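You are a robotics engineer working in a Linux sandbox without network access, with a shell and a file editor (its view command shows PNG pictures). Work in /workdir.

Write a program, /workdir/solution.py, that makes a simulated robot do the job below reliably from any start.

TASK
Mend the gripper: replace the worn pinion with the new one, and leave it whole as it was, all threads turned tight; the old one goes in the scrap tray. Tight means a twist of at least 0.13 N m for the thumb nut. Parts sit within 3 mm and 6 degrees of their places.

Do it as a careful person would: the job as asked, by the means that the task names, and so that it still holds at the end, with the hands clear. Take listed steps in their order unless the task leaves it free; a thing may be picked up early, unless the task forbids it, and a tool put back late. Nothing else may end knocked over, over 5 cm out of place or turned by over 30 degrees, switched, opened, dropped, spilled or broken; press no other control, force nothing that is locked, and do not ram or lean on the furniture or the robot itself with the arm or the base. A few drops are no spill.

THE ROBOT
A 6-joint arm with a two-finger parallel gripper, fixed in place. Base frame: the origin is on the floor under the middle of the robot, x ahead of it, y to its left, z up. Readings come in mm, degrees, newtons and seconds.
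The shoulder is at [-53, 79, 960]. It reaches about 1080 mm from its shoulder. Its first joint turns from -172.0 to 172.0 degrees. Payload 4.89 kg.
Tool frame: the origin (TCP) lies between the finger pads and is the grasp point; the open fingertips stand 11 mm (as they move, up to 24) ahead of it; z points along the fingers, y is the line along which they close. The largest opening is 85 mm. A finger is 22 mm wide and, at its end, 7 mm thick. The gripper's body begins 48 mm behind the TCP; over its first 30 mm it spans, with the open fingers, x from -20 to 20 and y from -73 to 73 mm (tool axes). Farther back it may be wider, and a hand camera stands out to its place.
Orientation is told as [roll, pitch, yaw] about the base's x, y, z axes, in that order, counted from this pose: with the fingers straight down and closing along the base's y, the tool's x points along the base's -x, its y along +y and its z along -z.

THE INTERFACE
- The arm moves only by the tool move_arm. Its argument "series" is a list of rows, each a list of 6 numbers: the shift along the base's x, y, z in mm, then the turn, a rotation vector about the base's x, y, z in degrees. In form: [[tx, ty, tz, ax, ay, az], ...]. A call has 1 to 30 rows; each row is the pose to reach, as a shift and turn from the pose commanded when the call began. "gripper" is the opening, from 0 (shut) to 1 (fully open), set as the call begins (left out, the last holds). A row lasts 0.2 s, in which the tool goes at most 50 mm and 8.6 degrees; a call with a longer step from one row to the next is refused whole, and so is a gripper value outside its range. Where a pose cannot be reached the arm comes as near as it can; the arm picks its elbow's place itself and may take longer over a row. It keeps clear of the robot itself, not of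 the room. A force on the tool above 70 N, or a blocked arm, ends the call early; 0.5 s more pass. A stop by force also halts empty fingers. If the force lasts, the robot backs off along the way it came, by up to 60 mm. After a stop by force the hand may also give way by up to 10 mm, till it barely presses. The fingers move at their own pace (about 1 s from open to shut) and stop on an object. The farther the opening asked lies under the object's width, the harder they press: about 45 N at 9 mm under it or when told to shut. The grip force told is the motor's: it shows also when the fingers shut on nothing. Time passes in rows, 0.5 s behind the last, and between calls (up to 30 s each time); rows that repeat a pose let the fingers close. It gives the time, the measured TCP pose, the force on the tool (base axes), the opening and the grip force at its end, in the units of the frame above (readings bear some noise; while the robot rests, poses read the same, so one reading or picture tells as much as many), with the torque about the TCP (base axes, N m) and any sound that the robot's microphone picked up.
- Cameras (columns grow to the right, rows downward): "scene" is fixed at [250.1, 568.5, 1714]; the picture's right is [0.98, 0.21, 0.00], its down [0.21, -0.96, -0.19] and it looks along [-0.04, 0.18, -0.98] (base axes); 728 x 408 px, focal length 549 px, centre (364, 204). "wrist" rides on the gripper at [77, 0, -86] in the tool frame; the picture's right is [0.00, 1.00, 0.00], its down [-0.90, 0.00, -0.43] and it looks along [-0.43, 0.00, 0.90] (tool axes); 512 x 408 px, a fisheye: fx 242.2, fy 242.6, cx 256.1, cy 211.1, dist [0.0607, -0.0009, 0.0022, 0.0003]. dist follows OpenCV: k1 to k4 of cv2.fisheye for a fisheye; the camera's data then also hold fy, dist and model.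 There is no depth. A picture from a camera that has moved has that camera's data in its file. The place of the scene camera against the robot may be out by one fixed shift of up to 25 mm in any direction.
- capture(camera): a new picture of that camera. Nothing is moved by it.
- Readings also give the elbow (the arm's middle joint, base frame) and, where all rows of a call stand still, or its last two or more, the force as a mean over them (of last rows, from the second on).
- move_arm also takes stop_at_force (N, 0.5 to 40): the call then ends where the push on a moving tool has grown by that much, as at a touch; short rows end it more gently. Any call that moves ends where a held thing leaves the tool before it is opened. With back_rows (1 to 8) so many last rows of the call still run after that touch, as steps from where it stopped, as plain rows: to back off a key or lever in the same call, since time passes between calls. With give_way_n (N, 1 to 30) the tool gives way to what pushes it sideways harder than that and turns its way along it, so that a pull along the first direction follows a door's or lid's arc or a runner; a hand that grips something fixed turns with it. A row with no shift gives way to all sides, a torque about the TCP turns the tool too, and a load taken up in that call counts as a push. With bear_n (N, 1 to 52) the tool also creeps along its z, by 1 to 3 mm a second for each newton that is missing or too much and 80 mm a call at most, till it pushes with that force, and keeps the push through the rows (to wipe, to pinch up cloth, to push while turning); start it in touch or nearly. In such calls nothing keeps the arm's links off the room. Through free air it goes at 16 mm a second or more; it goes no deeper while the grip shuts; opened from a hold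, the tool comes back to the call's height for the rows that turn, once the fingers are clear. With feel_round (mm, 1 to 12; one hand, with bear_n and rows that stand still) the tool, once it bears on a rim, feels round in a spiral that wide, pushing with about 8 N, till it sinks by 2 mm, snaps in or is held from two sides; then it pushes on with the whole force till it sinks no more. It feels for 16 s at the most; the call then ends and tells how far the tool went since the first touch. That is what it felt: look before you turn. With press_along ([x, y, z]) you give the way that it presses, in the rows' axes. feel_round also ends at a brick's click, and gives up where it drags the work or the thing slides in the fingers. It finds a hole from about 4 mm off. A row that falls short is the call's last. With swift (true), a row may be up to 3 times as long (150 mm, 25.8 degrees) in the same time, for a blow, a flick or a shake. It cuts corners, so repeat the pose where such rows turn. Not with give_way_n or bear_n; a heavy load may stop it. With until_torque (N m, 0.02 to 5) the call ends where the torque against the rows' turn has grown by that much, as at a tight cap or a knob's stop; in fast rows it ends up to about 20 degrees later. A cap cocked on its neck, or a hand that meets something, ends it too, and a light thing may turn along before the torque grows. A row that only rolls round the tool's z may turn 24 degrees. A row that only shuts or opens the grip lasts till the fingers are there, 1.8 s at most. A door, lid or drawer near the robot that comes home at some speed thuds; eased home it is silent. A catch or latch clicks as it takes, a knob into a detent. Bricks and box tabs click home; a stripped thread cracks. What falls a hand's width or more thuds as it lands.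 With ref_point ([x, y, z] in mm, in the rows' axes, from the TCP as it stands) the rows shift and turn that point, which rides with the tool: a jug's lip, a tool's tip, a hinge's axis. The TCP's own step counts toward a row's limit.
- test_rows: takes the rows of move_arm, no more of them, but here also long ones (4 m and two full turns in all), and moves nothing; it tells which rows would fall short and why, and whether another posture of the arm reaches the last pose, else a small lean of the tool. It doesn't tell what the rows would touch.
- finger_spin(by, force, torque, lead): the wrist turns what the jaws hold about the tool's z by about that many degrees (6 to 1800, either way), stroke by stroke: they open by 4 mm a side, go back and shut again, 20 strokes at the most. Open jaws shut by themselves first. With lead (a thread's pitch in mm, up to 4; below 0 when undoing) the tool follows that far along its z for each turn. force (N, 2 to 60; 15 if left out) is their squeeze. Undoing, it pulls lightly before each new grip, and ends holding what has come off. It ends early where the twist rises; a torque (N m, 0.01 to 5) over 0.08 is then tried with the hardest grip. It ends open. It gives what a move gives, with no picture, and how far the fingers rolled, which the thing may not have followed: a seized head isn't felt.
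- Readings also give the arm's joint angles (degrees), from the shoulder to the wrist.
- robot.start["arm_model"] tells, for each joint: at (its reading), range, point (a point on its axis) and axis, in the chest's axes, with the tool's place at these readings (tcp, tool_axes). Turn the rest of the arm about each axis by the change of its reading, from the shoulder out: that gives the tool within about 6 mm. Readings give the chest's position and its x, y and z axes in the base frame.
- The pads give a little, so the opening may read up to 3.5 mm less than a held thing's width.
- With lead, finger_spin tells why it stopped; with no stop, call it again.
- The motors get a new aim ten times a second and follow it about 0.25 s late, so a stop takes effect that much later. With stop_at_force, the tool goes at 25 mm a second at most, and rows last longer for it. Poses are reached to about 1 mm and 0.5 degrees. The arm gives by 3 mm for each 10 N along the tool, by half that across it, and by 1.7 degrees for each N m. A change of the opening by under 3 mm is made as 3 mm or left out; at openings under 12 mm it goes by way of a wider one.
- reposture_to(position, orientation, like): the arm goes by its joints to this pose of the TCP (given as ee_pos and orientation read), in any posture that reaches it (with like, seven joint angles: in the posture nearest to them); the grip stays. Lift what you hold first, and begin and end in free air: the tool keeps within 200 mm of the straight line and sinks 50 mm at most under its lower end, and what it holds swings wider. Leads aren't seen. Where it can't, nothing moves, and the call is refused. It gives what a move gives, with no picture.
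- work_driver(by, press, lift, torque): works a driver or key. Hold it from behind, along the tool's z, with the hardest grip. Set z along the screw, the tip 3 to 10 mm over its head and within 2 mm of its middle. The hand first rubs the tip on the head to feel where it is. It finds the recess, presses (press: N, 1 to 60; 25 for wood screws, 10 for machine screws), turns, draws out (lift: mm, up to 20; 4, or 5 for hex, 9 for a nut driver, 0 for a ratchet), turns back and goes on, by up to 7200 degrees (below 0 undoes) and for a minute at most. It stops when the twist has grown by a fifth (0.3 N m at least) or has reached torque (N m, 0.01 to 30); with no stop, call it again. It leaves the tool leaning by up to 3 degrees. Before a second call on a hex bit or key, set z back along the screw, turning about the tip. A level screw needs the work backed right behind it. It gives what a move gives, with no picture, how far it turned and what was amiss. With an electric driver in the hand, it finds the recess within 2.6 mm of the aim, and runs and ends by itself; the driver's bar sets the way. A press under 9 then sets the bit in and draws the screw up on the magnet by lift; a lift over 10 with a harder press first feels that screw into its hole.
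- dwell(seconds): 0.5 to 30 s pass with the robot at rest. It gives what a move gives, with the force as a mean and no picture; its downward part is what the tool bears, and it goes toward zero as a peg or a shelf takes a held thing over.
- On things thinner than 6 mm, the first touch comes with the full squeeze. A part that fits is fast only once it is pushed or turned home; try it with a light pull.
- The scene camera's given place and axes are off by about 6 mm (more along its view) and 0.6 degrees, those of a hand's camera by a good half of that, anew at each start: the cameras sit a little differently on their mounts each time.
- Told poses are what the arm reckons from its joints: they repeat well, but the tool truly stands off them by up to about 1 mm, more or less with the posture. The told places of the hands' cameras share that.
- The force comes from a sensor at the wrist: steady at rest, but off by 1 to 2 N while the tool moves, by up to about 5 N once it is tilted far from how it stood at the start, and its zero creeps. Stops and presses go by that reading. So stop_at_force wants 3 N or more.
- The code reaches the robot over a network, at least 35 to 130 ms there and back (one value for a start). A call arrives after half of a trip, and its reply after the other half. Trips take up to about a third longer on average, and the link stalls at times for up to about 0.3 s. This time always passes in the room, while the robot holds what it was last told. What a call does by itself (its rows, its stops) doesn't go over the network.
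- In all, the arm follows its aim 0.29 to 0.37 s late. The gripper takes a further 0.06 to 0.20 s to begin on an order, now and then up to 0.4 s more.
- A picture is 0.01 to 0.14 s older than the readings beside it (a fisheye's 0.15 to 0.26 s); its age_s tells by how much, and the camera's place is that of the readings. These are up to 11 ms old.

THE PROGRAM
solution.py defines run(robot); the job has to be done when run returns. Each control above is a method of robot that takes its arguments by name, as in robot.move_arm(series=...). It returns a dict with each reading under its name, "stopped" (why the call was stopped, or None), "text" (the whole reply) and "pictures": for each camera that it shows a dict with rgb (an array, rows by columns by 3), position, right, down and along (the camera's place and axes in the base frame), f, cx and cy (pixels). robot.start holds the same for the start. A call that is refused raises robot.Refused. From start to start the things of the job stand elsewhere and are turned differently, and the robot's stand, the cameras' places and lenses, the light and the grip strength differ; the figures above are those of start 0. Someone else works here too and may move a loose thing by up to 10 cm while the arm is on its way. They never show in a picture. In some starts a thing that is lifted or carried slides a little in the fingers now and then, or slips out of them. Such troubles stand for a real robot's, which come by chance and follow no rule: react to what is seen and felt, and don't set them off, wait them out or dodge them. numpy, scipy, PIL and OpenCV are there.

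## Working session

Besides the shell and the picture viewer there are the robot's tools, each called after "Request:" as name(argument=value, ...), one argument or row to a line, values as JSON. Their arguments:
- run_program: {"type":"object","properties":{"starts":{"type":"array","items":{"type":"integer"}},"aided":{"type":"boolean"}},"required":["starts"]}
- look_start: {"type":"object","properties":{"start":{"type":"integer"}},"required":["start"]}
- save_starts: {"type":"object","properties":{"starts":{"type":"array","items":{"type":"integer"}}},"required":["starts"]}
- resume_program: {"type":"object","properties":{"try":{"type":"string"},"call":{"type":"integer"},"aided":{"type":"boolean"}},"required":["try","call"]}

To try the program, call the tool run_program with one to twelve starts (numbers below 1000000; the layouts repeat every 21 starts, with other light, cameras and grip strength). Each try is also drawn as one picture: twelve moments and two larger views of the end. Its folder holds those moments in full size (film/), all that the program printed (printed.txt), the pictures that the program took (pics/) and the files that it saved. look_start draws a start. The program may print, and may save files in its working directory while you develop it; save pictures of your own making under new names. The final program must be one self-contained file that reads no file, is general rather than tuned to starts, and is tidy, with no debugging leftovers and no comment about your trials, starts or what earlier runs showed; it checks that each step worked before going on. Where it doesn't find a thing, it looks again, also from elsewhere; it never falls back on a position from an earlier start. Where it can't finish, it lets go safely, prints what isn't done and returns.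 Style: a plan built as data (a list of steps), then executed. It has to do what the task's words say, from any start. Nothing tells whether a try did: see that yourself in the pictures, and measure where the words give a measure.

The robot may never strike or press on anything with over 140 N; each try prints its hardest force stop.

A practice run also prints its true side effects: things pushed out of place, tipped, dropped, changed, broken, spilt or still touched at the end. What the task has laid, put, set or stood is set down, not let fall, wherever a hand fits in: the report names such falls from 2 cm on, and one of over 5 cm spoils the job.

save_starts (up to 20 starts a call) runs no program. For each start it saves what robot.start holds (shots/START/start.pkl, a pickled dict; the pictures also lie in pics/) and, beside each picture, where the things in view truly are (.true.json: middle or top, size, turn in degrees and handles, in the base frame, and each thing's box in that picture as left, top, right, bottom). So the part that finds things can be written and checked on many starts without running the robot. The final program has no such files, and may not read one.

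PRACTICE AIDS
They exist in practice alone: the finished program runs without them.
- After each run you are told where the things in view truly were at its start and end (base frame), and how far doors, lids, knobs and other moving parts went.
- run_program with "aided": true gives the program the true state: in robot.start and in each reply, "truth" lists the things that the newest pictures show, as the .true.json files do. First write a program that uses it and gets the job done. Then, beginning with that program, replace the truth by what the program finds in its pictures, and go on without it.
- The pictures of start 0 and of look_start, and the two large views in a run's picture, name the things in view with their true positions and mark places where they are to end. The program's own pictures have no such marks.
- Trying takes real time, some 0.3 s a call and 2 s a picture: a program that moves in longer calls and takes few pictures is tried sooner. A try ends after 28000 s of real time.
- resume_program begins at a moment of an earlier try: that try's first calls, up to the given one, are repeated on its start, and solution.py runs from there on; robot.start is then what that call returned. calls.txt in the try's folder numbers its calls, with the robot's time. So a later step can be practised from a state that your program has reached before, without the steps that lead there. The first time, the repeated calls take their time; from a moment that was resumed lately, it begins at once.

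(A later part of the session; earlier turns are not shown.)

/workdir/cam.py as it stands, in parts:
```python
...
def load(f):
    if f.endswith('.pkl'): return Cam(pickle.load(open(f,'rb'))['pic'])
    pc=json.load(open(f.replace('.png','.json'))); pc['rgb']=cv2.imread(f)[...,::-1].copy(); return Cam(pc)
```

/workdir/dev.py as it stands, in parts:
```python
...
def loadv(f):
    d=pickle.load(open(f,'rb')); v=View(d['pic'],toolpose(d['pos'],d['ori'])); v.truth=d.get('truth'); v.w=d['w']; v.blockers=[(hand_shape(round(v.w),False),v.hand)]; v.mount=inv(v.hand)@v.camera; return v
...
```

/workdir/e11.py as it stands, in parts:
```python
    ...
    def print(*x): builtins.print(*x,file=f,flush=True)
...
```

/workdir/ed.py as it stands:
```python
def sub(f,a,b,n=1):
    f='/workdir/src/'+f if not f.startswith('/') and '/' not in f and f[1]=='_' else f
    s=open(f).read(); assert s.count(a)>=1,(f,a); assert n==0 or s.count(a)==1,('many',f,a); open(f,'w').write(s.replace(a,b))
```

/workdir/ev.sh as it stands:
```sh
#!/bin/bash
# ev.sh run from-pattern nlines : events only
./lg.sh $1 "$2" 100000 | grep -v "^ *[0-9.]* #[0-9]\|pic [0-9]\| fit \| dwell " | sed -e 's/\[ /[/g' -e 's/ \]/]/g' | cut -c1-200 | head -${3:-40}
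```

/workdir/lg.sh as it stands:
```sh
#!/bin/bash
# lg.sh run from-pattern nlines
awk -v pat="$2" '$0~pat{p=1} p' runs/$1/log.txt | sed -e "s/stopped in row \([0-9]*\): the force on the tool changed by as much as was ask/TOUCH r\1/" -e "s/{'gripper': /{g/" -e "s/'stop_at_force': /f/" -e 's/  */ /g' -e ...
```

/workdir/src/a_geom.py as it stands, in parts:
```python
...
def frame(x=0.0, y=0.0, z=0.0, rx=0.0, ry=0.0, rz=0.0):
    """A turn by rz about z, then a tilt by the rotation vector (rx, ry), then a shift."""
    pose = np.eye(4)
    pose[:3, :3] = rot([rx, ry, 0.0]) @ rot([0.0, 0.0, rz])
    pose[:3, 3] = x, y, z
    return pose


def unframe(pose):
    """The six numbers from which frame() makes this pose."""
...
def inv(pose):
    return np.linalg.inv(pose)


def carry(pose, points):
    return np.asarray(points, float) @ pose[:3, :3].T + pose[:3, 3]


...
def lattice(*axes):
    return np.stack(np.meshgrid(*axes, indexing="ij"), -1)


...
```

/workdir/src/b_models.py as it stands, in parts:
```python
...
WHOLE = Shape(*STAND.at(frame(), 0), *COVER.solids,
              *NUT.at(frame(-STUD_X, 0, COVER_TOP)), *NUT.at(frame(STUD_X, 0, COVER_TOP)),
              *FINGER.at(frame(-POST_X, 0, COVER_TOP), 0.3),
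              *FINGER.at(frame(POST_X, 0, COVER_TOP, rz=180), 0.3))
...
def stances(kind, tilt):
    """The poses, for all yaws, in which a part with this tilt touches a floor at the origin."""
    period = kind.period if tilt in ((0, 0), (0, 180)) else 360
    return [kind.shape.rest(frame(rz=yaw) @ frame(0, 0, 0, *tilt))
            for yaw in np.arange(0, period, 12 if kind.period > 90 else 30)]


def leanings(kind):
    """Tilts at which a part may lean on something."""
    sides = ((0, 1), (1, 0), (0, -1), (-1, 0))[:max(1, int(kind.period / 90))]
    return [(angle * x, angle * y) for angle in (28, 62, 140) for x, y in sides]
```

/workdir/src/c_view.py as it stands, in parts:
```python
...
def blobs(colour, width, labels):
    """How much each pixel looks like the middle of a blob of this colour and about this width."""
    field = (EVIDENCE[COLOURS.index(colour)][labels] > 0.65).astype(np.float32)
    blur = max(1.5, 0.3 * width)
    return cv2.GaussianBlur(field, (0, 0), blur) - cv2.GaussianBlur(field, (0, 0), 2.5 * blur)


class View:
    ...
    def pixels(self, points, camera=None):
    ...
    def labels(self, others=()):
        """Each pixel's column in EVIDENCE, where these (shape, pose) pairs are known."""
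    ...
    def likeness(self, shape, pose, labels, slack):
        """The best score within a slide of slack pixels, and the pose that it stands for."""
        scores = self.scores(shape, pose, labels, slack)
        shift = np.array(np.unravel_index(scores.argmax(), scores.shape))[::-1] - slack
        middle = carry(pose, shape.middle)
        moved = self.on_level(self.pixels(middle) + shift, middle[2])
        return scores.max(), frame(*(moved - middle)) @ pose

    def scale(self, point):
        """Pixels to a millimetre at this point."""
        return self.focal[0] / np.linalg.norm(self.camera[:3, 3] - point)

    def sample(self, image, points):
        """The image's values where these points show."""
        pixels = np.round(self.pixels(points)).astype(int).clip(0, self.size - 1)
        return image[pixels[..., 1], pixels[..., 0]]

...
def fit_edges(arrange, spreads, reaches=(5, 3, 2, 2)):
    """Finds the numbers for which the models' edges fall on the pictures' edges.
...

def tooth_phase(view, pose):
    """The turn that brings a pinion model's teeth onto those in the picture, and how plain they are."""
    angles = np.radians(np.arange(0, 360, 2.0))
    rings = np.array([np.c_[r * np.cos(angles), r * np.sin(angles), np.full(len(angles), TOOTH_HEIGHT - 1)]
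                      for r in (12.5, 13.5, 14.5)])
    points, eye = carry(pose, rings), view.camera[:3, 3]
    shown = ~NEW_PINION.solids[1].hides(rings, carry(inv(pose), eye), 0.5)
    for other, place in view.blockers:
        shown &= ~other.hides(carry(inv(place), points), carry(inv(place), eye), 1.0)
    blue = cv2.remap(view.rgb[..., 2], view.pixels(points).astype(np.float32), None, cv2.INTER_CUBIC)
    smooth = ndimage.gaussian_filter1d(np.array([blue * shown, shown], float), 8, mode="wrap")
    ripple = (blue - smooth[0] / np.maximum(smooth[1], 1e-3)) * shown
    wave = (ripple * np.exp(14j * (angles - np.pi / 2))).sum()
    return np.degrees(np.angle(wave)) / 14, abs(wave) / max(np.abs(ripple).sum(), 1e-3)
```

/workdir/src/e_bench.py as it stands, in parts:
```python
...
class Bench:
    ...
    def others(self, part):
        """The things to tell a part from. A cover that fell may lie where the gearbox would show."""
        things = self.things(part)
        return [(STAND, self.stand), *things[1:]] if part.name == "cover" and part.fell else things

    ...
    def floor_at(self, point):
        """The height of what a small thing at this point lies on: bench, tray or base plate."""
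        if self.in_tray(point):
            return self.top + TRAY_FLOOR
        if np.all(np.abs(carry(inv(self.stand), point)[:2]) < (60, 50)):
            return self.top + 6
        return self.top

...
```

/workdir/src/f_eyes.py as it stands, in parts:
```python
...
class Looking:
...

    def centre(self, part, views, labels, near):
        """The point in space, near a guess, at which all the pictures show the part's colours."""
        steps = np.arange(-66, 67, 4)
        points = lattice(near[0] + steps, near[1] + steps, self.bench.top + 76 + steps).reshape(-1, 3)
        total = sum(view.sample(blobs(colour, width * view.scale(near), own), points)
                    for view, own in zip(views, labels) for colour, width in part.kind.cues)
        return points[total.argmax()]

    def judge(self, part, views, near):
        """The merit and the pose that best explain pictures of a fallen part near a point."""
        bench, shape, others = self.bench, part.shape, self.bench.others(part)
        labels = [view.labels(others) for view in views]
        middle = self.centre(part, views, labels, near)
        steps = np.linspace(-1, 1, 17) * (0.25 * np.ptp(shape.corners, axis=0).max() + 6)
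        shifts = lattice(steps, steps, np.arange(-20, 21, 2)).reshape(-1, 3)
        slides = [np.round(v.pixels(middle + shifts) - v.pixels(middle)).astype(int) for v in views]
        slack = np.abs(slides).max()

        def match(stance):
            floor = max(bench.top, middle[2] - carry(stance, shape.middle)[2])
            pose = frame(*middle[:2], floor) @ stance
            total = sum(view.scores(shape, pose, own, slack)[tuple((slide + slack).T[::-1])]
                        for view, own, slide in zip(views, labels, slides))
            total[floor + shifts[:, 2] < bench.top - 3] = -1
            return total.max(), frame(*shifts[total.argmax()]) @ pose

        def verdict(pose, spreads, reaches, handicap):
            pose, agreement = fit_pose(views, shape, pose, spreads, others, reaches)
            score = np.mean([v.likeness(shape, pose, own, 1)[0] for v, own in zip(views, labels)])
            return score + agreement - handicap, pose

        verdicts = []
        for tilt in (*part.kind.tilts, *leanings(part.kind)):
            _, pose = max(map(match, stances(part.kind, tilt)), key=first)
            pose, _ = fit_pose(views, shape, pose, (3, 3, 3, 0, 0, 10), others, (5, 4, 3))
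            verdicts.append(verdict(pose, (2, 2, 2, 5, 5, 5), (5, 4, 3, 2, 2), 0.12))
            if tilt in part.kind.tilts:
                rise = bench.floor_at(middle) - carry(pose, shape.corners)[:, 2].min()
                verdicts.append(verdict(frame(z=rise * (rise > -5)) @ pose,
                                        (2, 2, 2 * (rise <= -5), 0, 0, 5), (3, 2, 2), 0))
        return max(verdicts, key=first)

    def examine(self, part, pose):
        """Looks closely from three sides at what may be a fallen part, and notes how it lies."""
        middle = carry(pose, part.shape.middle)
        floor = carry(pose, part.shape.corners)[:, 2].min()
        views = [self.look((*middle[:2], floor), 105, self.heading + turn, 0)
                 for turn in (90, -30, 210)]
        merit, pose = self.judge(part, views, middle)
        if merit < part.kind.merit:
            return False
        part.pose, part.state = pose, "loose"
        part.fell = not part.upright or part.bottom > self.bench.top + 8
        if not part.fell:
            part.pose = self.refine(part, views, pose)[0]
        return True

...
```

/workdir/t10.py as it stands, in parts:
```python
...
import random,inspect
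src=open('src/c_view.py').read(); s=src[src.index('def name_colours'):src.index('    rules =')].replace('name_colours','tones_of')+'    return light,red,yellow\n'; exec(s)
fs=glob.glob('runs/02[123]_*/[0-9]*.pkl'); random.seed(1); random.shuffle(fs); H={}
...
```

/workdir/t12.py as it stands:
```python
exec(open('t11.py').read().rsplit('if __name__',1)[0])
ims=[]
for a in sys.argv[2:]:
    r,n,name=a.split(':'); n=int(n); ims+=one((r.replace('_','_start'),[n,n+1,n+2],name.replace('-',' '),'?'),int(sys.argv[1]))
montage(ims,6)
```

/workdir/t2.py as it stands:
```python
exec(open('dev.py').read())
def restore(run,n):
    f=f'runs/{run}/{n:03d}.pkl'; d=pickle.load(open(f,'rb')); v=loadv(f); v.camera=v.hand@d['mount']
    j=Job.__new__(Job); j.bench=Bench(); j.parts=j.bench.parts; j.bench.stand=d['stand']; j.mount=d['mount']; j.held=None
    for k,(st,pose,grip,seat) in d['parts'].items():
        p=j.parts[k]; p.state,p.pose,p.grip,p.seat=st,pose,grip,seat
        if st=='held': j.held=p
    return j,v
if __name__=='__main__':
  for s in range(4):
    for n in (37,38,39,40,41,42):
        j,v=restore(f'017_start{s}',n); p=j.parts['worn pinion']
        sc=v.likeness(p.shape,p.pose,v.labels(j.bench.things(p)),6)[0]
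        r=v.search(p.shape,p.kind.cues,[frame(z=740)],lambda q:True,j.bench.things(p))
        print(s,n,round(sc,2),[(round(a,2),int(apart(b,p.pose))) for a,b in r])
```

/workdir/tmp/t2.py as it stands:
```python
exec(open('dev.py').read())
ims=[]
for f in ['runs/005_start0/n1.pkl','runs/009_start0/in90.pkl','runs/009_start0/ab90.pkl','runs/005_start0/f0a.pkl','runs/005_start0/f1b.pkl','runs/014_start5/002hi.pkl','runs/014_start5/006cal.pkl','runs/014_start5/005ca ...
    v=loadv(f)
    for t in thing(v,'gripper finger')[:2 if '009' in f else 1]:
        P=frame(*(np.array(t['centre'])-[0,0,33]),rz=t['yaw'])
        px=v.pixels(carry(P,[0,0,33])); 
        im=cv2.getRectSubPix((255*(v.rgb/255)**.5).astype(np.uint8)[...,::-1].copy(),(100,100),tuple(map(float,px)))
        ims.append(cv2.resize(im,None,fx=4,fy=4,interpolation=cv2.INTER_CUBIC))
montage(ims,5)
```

```bash
cd /workdir && python3 t12.py 130 023_9:14:left-finger 023_9:25:right-finger 023_9:59:right-finger >/dev/null; python3 - <<'E'
exec(open('/workdir/t11.py').read().rsplit('if __name__',1)[0])
j,_=restore('023_start9',14); vs=[restore('023_start9',n)[1] for n in (14,15,16)]; p=j.parts['left finger']; p.fell=True
near=np.mean([v.hand[:3,3] for v in vs],0); near[2]=750
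print(j.centre(p,vs,[v.labels(j.bench.others(p)) for v in vs],near),[t for t in vs[0].truth if 'finger' in t['name']][0]['centre'])
E
```

```text
[ 37.53 785.93 753.97] [37.0, 788.0, 773.0]
```

View /workdir/tmp/v.png

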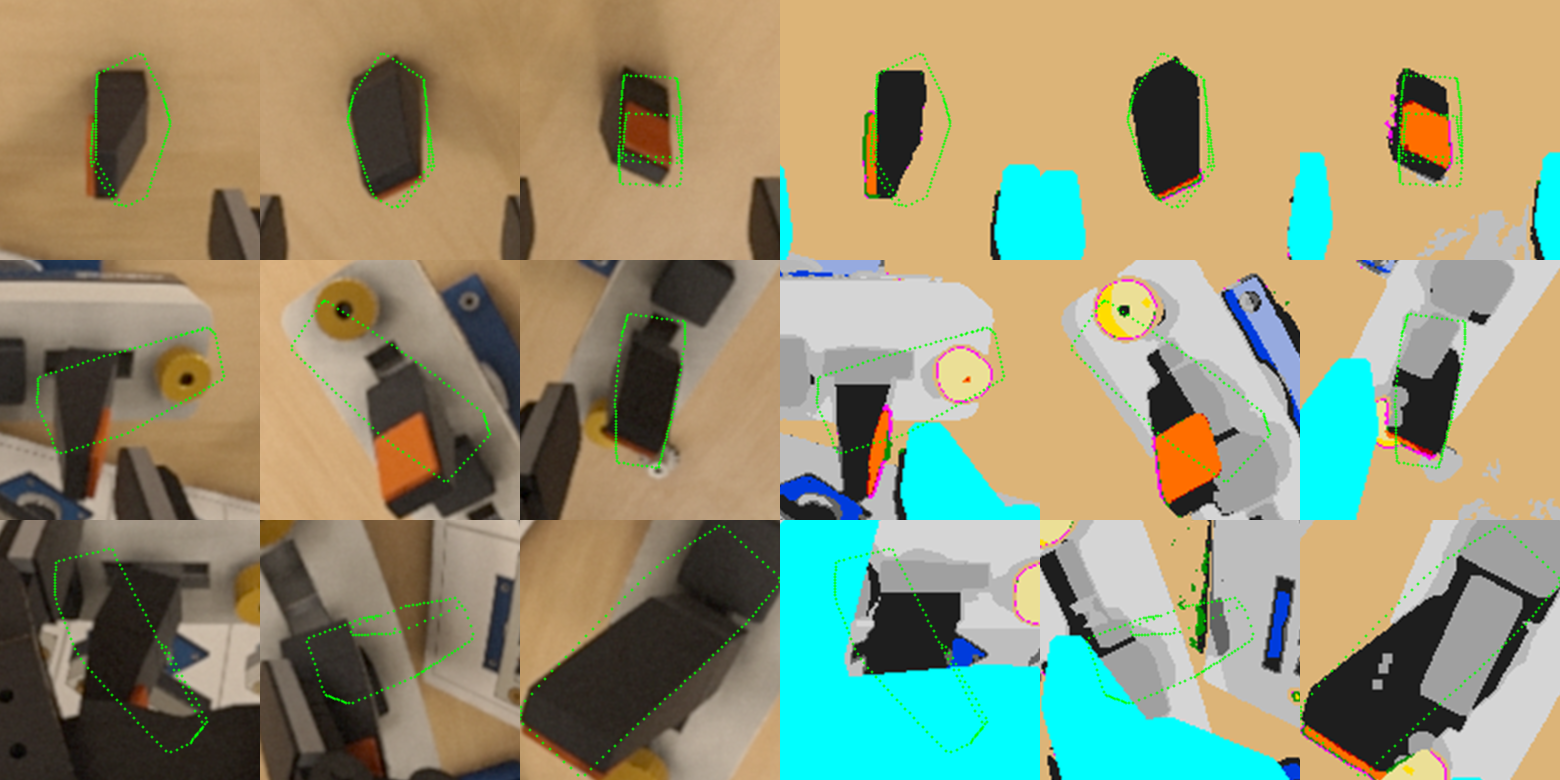

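```bash
cd /workdir && python3 - <<'E'
exec(open('/workdir/t11.py').read().rsplit('if __name__',1)[0])
j,_=restore('023_start9',14); vs=[restore('023_start9',n)[1] for n in (14,15,16)]; p=j.parts['left finger']; p.fell=True
near=np.mean([v.hand[:3,3] for v in vs],0); near[2]=750
_f=fit_pose; n=[0]
def fit_pose(*a):
    r=_f(*a); n[0]+=1
    if n[0]<4: print(unframe(a[2]),'->',unframe(r[0]),r[1])
    return r
j.judge(p,vs,near)
print([t for t in vs[0].truth if 'finger' in t['name']][0])
L=[v.labels(j.bench.others(p)) for v in vs]
for yaw in range(-48,49,12): print(yaw,[round(v.likeness(p.shape,frame(37,788,740,rz=yaw),l,6)[0],2) for v,l in zip(vs,L)])
E
```

```text
[ 36.56 785.73 749.97   0.     0.    12.  ] -> [ 35.74 784.69 747.88   0.     0.    21.69] 0.2857142857142857
[ 35.74 784.69 747.88   0.     0.    21.69] -> [ 35.51 786.15 745.15   3.71   0.12  25.98] 0.37092731829573933
[ 35.74 784.69 747.88   0.     0.    21.69] -> [ 35.52 784.8  748.21   0.     0.    26.51] 0.3233082706766917
{'name': 'gripper finger', 'centre': [37.0, 788.0, 773.0], 'size': [22.0, 22.0, 66.0], 'yaw': 0.0, 'tilt': 0, 'foot_top_z': [740.0, 806.0]}
-48 [np.float64(0.39), np.float64(0.67), np.float64(0.35)]
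-36 [np.float64(0.46), np.float64(0.66), np.float64(0.39)]
-24 [np.float64(0.59), np.float64(0.75), np.float64(0.51)]
-12 [np.float64(0.77), np.float64(0.81), np.float64(0.64)]
0 [np.float64(0.81), np.float64(0.81), np.float64(0.72)]
12 [np.float64(0.7), np.float64(0.77), np.float64(0.73)]
24 [np.float64(0.59), np.float64(0.72), np.float64(0.67)]
36 [np.float64(0.52), np.float64(0.65), np.float64(0.58)]
48 [np.float64(0.51), np.float64(0.62), np.float64(0.46)]
```

```bash
cd /workdir && python3 - <<'E'
from ed import sub
s=open('src/f_eyes.py').read(); i=s.index('    def centre('); k=s.index('    def examine(')
s=s[:i]+'''    def judge(self, part, views, near):
        """The merit and the pose that best explain pictures of a fallen part near a point."""
        bench, shape = self.bench, part.shape
        album = Album(views, shape, bench.others(part), bench.top)
        middle = album.centre(part.kind.cues, near)
        match = album.matcher(middle, 0.25 * np.ptp(shape.corners, axis=0).max() + 6, 16)

        def placed(stance):
            floor = max(bench.top, middle[2] - carry(stance, shape.middle)[2])
            return match(frame(*middle[:2], floor) @ stance)

        found = [(*max(map(placed, stances(part.kind, tilt)), key=first), tilt)
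                 for tilt in (*part.kind.tilts, *leanings(part.kind))]
        verdicts = []
        for _, pose, tilt in sorted(found, key=first, reverse=True)[:6]:
            merit, free = album.merit(album.polish(pose, np.eye(3)), (2, 2, 2, 4, 4, 4))
            verdicts.append((merit - 0.12, free))
            if tilt in part.kind.tilts:
                pose = album.polish(pose, [(0, 0, 1)])
                rise = bench.floor_at(middle) - carry(pose, shape.corners)[:, 2].min()
                verdicts.append(album.merit(frame(z=rise * (rise > -8)) @ pose,
                                            (2, 2, 2 * (rise <= -8), 0, 0, 5)))
        return max(verdicts, key=first)

'''+s[k:]
open('src/f_eyes.py','w').write(s)
sub('c_view.py','''def tooth_phase(''','''class Album:
    """Pictures of one part from several sides, for telling how it lies on or over a floor."""

    def __init__(self, views, shape, others, floor):
        self.views, self.shape, self.others, self.floor = views, shape, others, floor
        self.pages = [(view, view.labels(others)) for view in views]

    def centre(self, cues, near):
        """The point in space, near a guess, at which all the pictures show the cues' colours."""
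        steps = np.arange(-66, 67, 4)
        points = lattice(near[0] + steps, near[1] + steps, self.floor + 76 + steps).reshape(-1, 3)
        total = sum(view.sample(blobs(colour, width * view.scale(near), labels), points)
                    for view, labels in self.pages for colour, width in cues)
        return points[total.argmax()]

    def matcher(self, middle, across, up):
        """A function that shifts a pose near this point to its best score, and gives both."""
        steps = np.linspace(-across, across, min(2 * int(across), 36) + 1)
        shifts = lattice(steps, steps, np.arange(-up, up + 1, 2)).reshape(-1, 3)
        slides = [np.round(view.pixels(middle + shifts) - view.pixels(middle)).astype(int)
                  for view in self.views]
        slack = np.abs(slides).max()

        def match(pose):
            total = sum(view.scores(self.shape, pose, labels, slack)[tuple((slide + slack).T[::-1])]
                        for (view, labels), slide in zip(self.pages, slides))
            total[carry(pose, self.shape.corners)[:, 2].min() + shifts[:, 2] < self.floor - 3] = -9
            return total.max() / len(self.views), frame(*shifts[total.argmax()]) @ pose

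        return match

    def polish(self, pose, axes):
        """Turns a pose about these axes, and shifts it, for as long as its score grows."""
        match = self.matcher(carry(pose, self.shape.middle), 4, 4)
        score, pose = match(pose)
        for angle in (14, 10, 7, 4):
            for axis in axes:
                middle = frame(*carry(pose, self.shape.middle))
                tries = [match(middle @ frame(0, 0, 0, *np.multiply(axis, turn)) @ inv(middle) @ pose)
                         for turn in (angle, -angle)]
                score, pose = max((score, pose), *tries, key=first)
        return pose

    def merit(self, pose, spreads):
        """Fits a pose to the edges; gives their agreement plus its score, and the pose."""
        pose, agreement = fit_pose(self.views, self.shape, pose, spreads, self.others, (4, 3, 2, 2))
        scores = [view.scores(self.shape, pose, labels, 1).max() for view, labels in self.pages]
        return agreement + np.mean(scores), pose


def tooth_phase(''')
E
OMP_NUM_THREADS=1 OPENBLAS_NUM_THREADS=1 timeout 570 python3 t11.py '023*' | cut -c5-
```

```text
0 16 right finger old T merit 1.73 err 0 tilt 0/0 off 2 st [-180    5  -42] 9s
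0 23 left nut old T merit 1.64 err 1 tilt 0/0 off 1 st [-240  -70  -68] 2s
10 12 left finger old T merit 1.70 err 1 tilt 107/107 off 1 st [-146  -43  -67] 7s
10 18 left finger old T merit 1.43 err 1 tilt 107/107 off 1 st [-109    3  -67] 8s
12 16 right finger old F merit 1.54 err 1 tilt 87/86 off 3 st [ 49 -94 -64] 6s
12 22 right finger old F merit 1.62 err 1 tilt 87/86 off 6 st [ 49 -94 -64] 7s
12 25 right finger old F merit 0.70 err 547 tilt 146/86 off 553 st [ 49 -94 -64] 8s
19 26 right nut old T merit 1.05 err 2 tilt 79/90 off 2 st [173 -53 -60] 2s
19 53 right nut old T merit 1.10 err 2 tilt 79/90 off 4 st [171 -55 -60] 1s
19 64 right nut old T merit 1.01 err 2 tilt 79/90 off 1 st [176 -54 -60] 2s
19 80 right nut old T merit 1.12 err 1 tilt 81/90 off 4 st [174 -57 -60] 1s
19 100 right nut old T merit 1.01 err 4 tilt 78/90 off 2 st [179 -55 -60] 2s
3 16 right finger old F merit 1.55 err 1 tilt 87/86 off 12 st [ 73 -79 -64] 9s
3 27 right finger old T merit 1.79 err 1 tilt 87/86 off 1 st [ 201 -190  -64] 11s
3 43 right nut old T merit 1.30 err 4 tilt 180/0 off 3 st [-140 -131  -45] 2s
3 56 new pinion old F merit 0.56 err 254 tilt 140/0 off 170 st [-140 -131  -64] 3s
3 59 new pinion old F merit 0.96 err 3 tilt 117/0 off 98 st [-140 -131  -64] 2s
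3 63 new pinion old F merit 0.70 err 247 tilt 117/0 off 199 st [-140 -131  -64] 2s
4 12 left finger old T merit 1.65 err 0 tilt 92/93 off 4 st [-125  -89  -64] 8s
4 23 right finger old T merit 1.23 err 0 tilt 92/93 off 5 st [-107   96  -64] 4s
4 30 right finger old T merit 1.69 err 0 tilt 92/93 off 2 st [-109   99  -64] 4s
5 26 right nut old T merit 1.66 err 1 tilt 0/0 off 2 st [-115  -92  -69] 1s
5 32 cover old F merit 0.92 err 165 tilt 125/139 off 130 st [  36 -150  -52] 12s
5 36 cover old F merit 1.47 err 1 tilt 139/139 off 4 st [  36 -150  -52] 15s
5 40 cover old F merit 1.43 err 1 tilt 139/139 off 118 st [  36 -150  -52] 9s
6 20 left nut old T merit 1.54 err 1 tilt 0/0 off 2 st [-78   0  42] 1s
7 16 right finger old T merit 1.81 err 0 tilt 92/93 off 1 st [255 125 -64] 7s
7 22 right finger old T merit 1.68 err 1 tilt 92/93 off 0 st [ 320 -100  -64] 7s
7 33 left nut old T merit 1.65 err 1 tilt 0/0 off 1 st [-138  -22  -68] 1s
8 12 left finger old T merit 1.66 err 1 tilt 0/0 off 3 st [-138  -58  -41] 7s
8 23 left nut old T merit 1.59 err 1 tilt 0/0 off 1 st [-241  -40  -67] 1s
9 14 left finger old T merit 0.93 err 9 tilt 0/0 off 7 st [-226   65  -42] 7s
9 25 right finger old F merit 0.67 err 9 tilt 23/17 off 25 st [-34  -1  67] 6s
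9 28 right finger old F merit 0.68 err 5 tilt 12/17 off 85 st [-34  -1  67] 11s
9 33 right finger old F merit 0.36 err 71 tilt 33/17 off 111 st [-34  -1  67] 10s
9 59 right finger old F merit 0.53 err 16 tilt 0/17 off 54 st [-34  -1  67] 9s
9 62 right finger old F merit 0.77 err 337 tilt 92/10 off 322 st [-28   2  66] 5s
9 66 right finger old F merit 0.52 err 371 tilt 151/10 off 339 st [-28   2  66] 4s
9 69 right finger old F merit 0.69 err 3 tilt 0/10 off 54 st [-28   2  66] 11s
```

```bash
cd /workdir && python3 - <<'E'
exec(open('/workdir/t11.py').read().rsplit('if __name__',1)[0])
j,_=restore('023_start9',14); vs=[restore('023_start9',n)[1] for n in (14,15,16)]; p=j.parts['left finger']; p.fell=True
L=[v.labels(j.bench.others(p)) for v in vs]
for v,l in zip(vs,L): print(unframe(v.hand),unframe(v.likeness(p.shape,frame(37,788,740),l,10)[1]),[t['centre'] for t in v.truth if 'finger' in t['name']])
E
./lg.sh 023_start9 "calibrate" 8 | grep ">"; ./ev.sh 023_start9 "INJ" 6; grep "pic 014" -B3 -A12 runs/023_start9/log.txt | cut -c1-150
```

```text
[ 43.6 787.9 844.8  -0.    0.3  90.3] [ 39.9  790.46 740.     0.     0.     0.  ] [[37.0, 788.0, 773.0], [299.0, 720.0, 876.0]]
[ 43.6  787.9  844.8    0.17  -0.1  -29.7 ] [ 36.57 784.05 740.     0.     0.     0.  ] [[37.0, 788.0, 773.0], [299.0, 720.0, 876.0]]
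[  43.4   788.    844.9    -0.19    0.12 -150.  ] [ 31.11 789.81 740.     0.     0.     0.  ] [[37.0, 788.0, 773.0], [299.0, 720.0, 876.0]]
 34.4 > calibrate stand [263.3 723.51 812.9 0. 0. 0.02] mount [-76.96 -1.05 85.9 ]
 46.1 > touch_top 2.073311053808993 cover mounted [263.3 723.51 812.9 0. 0. 0.02] err [ 3.3 3.51 -1.75] dyaw 0.0 true [260. 720. 835.] y0.0 t0 est t0
 46.1 > spot True tray loose [515.64 613.82 739.97 0. 0. 0.21] err [5.64 3.82 0.47] dyaw 0.2 true [510. 610. 752.] y0.0 t0 est t0
 159.2 ## INJECTED DROP right finger [119.7 715.3 914.4]
 186.5 merit 0.62 tilt 0
 186.5 > examine False right finger lost [120.36 715.15 915.45 0. 0.16 179.9] err [-109.55 -6.85 66.45] dyaw -0.1 true [229. 722. 882.] y180.0 t17 est t0
 211.4 > examine False right finger lost [120.36 715.15 915.45 0. 0.16 179.9] err [-109.55 -6.85 66.45] dyaw -0.1 true [229. 722. 882.] y180.0 t17 est t0
 251.7 > examine False right finger lost [120.36 715.15 915.45 0. 0.16 179.9] err [-109.55 -6.85 66.45] dyaw -0.1 true [229. 722. 882.] y180.0 t17 est t0
 285.3 merit 0.64 tilt 87
  84.7   > still_there False left finger lost [ 42.61 787.4  740.28  -1.6   -0.22   0.23] err [6.48 0.32 0.27] dyaw 0.2 true [ 37. 788. 773.] y0.0 t0 
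  85.9       #50 n1 {} [43.4, 788.0, 845.1] [-0.3, -8.1, -180.0] F [-0.4, -0.3, -0.6] Mz 0.01 w 35.1 
  90.5       #51 n16 {'gripper': 60} [43.6, 787.9, 844.7] [0.3, 0.0, 90.2] F [-0.2, -0.3, -0.3] Mz 0.03 w 60.1 
  91.5     pic 014
  94.2       #54 n8 {'gripper': 60} [43.6, 787.9, 844.7] [0.2, -0.1, -29.8] F [-0.3, -0.5, -0.3] Mz -0.01 w 60.1 
  95.3     pic 015
  99.1       #57 n14 {'gripper': 60} [43.3, 788.0, 844.9] [0.1, -0.2, -149.9] F [-0.2, -1.0, 0.6] Mz 0.03 w 60.1 
 100.2     pic 016
 100.2     merit 0.96 tilt 0
 100.2     fit [ 0.03 -0.01  0.    0.    0.    0.3 ] agree 0.40
 100.2   > examine True left finger loose [ 35.05 783.35 746.22   0.     0.    33.53] err [-1.12 -4.09  6.22] dyaw 33.5 true [ 37. 788. 773.] y0.0 t0 
 111.2       #60 n3 {'gripper': 43} [35.0, 783.1, 840.1] [0.1, -0.2, -146.4] F [-0.3, 0.0, -0.5] Mz 0.02 w 43.3 
 112.3     pic 017
 112.3     fit [ -0.61   0.82  -0.     0.     0.   -13.35] agree 0.39
 112.3   > still_there False left finger lost [ 35.05 783.35 746.22   0.     0.    33.53] err [-1.12 -4.09  6.22] dyaw 33.5 true [ 37. 788. 773.] y0.0
 112.3     fit [ 0.23 -0.12  0.    0.    0.   -0.56] agree 0.85
```

```bash
cd /workdir && for d in runs/02[123]_*; do echo -n "${d#runs/} "; grep -m1 "calibrate" $d/log.txt | grep -o "mount.*" | tr '\n' ' '; grep -m1 "touch_top" $d/log.txt | sed -e 's/  */ /g' | grep -o "touch_top [-0-9]*...\|err.*dyaw [^ ]*" | tr '\n' ' '; echo; done; sed -n 1,32p runs/023_start9/log.txt | sed -e 's/  */ /g' | cut -c1-120
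```

```text
021_start0 mount [-75.86   2.37  85.6 ] touch_top -0.66 err [ 0.19 -0.08 1.08] dyaw -0.0 
021_start1 mount [-75.6    2.09  85.7 ] touch_top -1.65 err [-0.56 -0.37 2.07] dyaw 0.0 
021_start2 mount [-79.23   2.59  85.5 ] touch_top 8.60 err [ 0.09 -0.26 -8.18] dyaw -0.0 
021_start8 mount [-79.01   0.03  85.6 ] touch_top 2.79 err [-0.06 -0.12 -3.47] dyaw -0.1 
022_start0 mount [-76.19   2.26  85.6 ] touch_top -1.08 err [ 0.14 -0.1 1.2 ] dyaw 0.0 
022_start3 mount [-78.7   -1.62  85.57] touch_top 8.26 err [-0.28 -0.03 -8.24] dyaw 0.1 
023_start0 mount [-75.84   2.25  85.6 ] touch_top -0.65 err [ 0.18 -0.07 1.08] dyaw -0.0 
023_start10 mount [-78.53  -0.61  85.3 ] touch_top 2.80 err [-0.08 0.24 -2.08] dyaw 0.1 
023_start11 mount [-80.94   0.25  85.5 ] touch_top 2.70 err [ 0.23 -0.03 -2.59] dyaw 0.0 
023_start12 mount [-77.62   1.37  85.7 ] touch_top 1.44 err [-0.12 -0.05 -1.23] dyaw 0.0 
023_start19 mount [-77.76   4.16  85.6 ] touch_top 5.40 err [ 0.1 0.02 -5.69] dyaw 0.0 
023_start3 mount [-78.91  -1.52  85.57] touch_top 8.38 err [-0.42 -0.13 -8.06] dyaw 0.1 
023_start4 mount [-78.66   2.49  85.7 ] touch_top 1.28 err [ 0.19 0.31 -0.76] dyaw 0.1 
023_start5 mount [-76.79  -1.15  85.7 ] touch_top 0.36 err [-0. 0.15 0.56] dyaw 0.0 
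023_start6 mount [-77.68  -0.85  85.7 ] touch_top -1.72 err [0.26 0.13 1.24] dyaw 0.0 
023_start7 mount [-81.14  -0.88  85.27] touch_top 3.83 err [ 0.12 -0.02 -3.52] dyaw -0.0 
023_start8 mount [-78.88  -0.23  85.6 ] touch_top 2.78 err [-0.12 -0.03 -3.56] dyaw -0.0 
023_start9 mount [-76.96  -1.05  85.9 ] touch_top 2.07 err [ 3.3 3.51 -1.75] dyaw 0.0 
 0.0 == STEP ('survey',)
 0.0 pic 001
 0.0 fit [-0.82 -0.54 1.7 0. 0. -5.51] agree 0.89
 5.4 #2 n15 {'gripper': 85} [255.4, 638.9, 1065.9] [-0.2, 0.1, 90.3] F [-0.2, -0.5, -0.1] Mz 0.01 w 85.0 
 6.5 pic 002
 6.5 fit [ 0.44 3.43 -5.15 0. 0. -6.09] agree 0.87
 10.2 #5 n8 {'gripper': 85} [43.1, 651.2, 1031.0] [0.0, 0.0, 89.7] F [-0.4, -0.6, 0.0] Mz 0.02 w 85.0 
 11.3 pic 003
 14.9 #8 n13 {'gripper': 85} [463.7, 649.7, 1030.8] [0.0, 0.0, 89.7] F [-0.7, -1.1, 0.0] Mz -0.01 w 85.0 
 16.0 pic 004
 20.1 #11 n16 {'gripper': 85} [227.5, 712.9, 946.3] [0.1, 0.0, 179.9] F [-0.5, -0.2, -0.1] Mz -0.01 w 85.0 
 21.2 pic 005
 24.9 #14 n14 {'gripper': 85} [263.5, 750.8, 946.2] [0.0, -0.2, 89.8] F [0.0, -1.1, -0.4] Mz -0.02 w 85.0 
 26.0 pic 006
 29.7 #17 n14 {'gripper': 85} [301.5, 714.1, 946.0] [0.2, 0.0, 0.0] F [-0.5, -0.1, -0.1] Mz 0.03 w 85.0 
 30.8 pic 007
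 33.3 #20 n8 {'gripper': 85} [319.9, 684.2, 945.7] [0.1, 0.1, -45.2] F [0.0, -0.3, -0.3] Mz 0.03 w 85.0 
 34.4 pic 008
 34.4 > calibrate stand [263.3 723.51 812.9 0. 0. 0.02] mount [-76.96 -1.05 85.9 ]
 39.0 #23 n9 {'gripper': 0} [262.6, 723.0, 938.7] [0.1, -0.1, -0.1] F [-0.3, -0.3, 0.3] Mz 0.03 w 0.0 
 39.9 #24 n1 {} [262.8, 723.4, 924.0] [0.1, -0.1, -0.1] F [-0.1, -0.2, 0.2] Mz 0.01 w 0.0 
 45.0 #25 n30 {'stop_at_force': 4} [263.1, 723.6, 879.4] [0.1, -0.1, -0.1] F [-0.1, -0.5, 1.1] Mz 0.03 w 0.0 stopped in 
 46.1 #26 n2 {} [263.0, 723.3, 939.8] [0.1, -0.1, -0.1] F [-0.3, -0.6, -0.6] Mz -0.02 w 0.0 
 46.1 > touch_top 2.073311053808993 cover mounted [263.3 723.51 812.9 0. 0. 0.02] err [ 3.3 3.51 -1.75] dyaw 0.0 true [2
 46.1 fit [-0.4 -1.14 0. 0. 0. 0.21] agree 0.42
 46.1 > spot True tray loose [515.64 613.82 739.97 0. 0. 0.21] err [5.64 3.82 0.47] dyaw 0.2 true [510. 610. 752.] y0.0 
 46.1 fit [0.46 0.17 0. 0. 0. 0. ] agree 0.86
 46.1 > spot True new pinion loose [ 89.3 654.29 740.02 0. 0. -11.44] err [3.3 3.29 0.52] dyaw 0.1 true [ 86. 651. 751.]
 46.1 == STEP ('remove', 'left finger')
 49.7 #27 n1 {} [263.2, 723.3, 946.8] [0.1, -0.1, -0.1] F [0.0, -0.8, -0.3] Mz -0.01 w 0.0 
 56.5 #28 n27 {'gripper': 35} [223.4, 723.3, 936.7] [-0.1, 0.1, -179.9] F [-0.6, -0.3, 0.6] Mz 0.02 w 34.7 
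 57.5 pic 009
```

```bash
cd /workdir && cat > t13.py <<'E'
exec(open('t2.py').read().split("if __name__")[0])
from multiprocessing import Pool
cv2.setNumThreads(1)
def cal(run,scheds):
    d=pickle.load(open(f'runs/{run}/008.pkl','rb')); stand,mount=d['stand'],d['mount']
    views=[loadv(f'runs/{run}/{n:03d}.pkl') for n in range(2,9)]
    t=[t for t in views[3].truth if t['name']=='gear cover'][0]
    seated=lambda x: frame(x[0],x[1])@mount@frame(0,0,0,*x[2:5])
    def arrange(x):
        pose=stand@frame(*x[5:8],rz=x[8]); return [(v,v.hand@seated(x),WHOLE,pose,()) for v in views]
    out=f'{run} init {(stand[:2,3]-t["centre"][:2]).round(1)}'
    for sc in scheds:
        x,a=fit_edges(arrange,(3,3,.5,.5,.5,6,6,6,2),sc); p=stand@frame(*x[5:8],rz=x[8])
        out+=f' | {a:.2f} e{np.linalg.norm(p[:2,3]-t["centre"][:2]):.1f}'
        if sc is scheds[-1]: out+=f' {x[:5].round(1)}'
    return out
S=[(10,8,6,4,3,2,2),(14,12,10,8,6,4,3,2,2),(12,12,10,10,8,8,6,6,4,3,2,2)]
def f(r): return cal(r,S)
if __name__=='__main__':
    runs={r.split('start')[1]:r for r in sorted(os.listdir('runs')) if r[:3] in('018','021','023')}
    with Pool(2) as P:
        for s in P.imap(f,runs.values()): print(s)
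E
OMP_NUM_THREADS=1 OPENBLAS_NUM_THREADS=1 python3 t13.py
```

```text
023_start0 init [ 4.  -2.5] | 0.89 e0.2 | 0.89 e0.2 | 0.89 e0.2 [ 1.5  2.6 -0.2  0.2  0.2]
021_start1 init [ 1.6 -0.7] | 0.88 e0.7 | 0.88 e0.7 | 0.88 e0.7 [0.6 1.9 0.  0.  0.3]
021_start2 init [3.6 3.3] | 0.90 e0.3 | 0.90 e0.3 | 0.90 e0.3 [-2.5  1.4  0.2  0.3 -0.2]
023_start3 init [1.5 2.3] | 0.88 e0.4 | 0.88 e0.4 | 0.88 e0.4 [-1.9 -1.1  0.1  0.5  0.2]
023_start4 init [2.4 0.9] | 0.90 e0.4 | 0.90 e0.4 | 0.90 e0.4 [-2.4  2.2 -0.1 -0.2 -0.3]
023_start5 init [-0.3  3. ] | 0.90 e0.2 | 0.90 e0.2 | 0.90 e0.2 [-0.3 -0.6  0.4 -0.  -0.1]
023_start6 init [-1.8  0.6] | 0.90 e0.3 | 0.90 e0.3 | 0.90 e0.3 [-1.4 -1.  -0.2 -0.2  0.1]
023_start7 init [-0.1  1.6] | 0.88 e0.1 | 0.88 e0.1 | 0.88 e0.1 [-4.8 -0.4 -0.6 -0.   0.1]
023_start8 init [-0.7  0.9] | 0.87 e0.1 | 0.87 e0.1 | 0.87 e0.1 [-1.7 -1.  -0.1  0.1 -0.2]
023_start9 init [4.9 3.6] | 0.65 e4.8 | 0.88 e0.2 | 0.88 e0.2 [-3.4  3.4 -0.1  0.2  0.1]
023_start10 init [-0.9 -1. ] | 0.82 e0.3 | 0.82 e0.3 | 0.82 e0.3 [-0.9 -0.9 -0.4  0.  -0.3]
023_start11 init [3.1 4.1] | 0.90 e0.2 | 0.90 e0.2 | 0.90 e0.2 [-4.2  1.1 -0.   0.2  0.1]
023_start12 init [2.1 0.5] | 0.83 e0.1 | 0.83 e0.1 | 0.83 e0.1 [-0.3  1.   0.   0.2 -0.3]
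023_start19 init [2.2 0.1] | 0.90 e0.1 | 0.90 e0.1 | 0.90 e0.1 [-1.8  4.4 -0.3 -0.5 -0.1]
```

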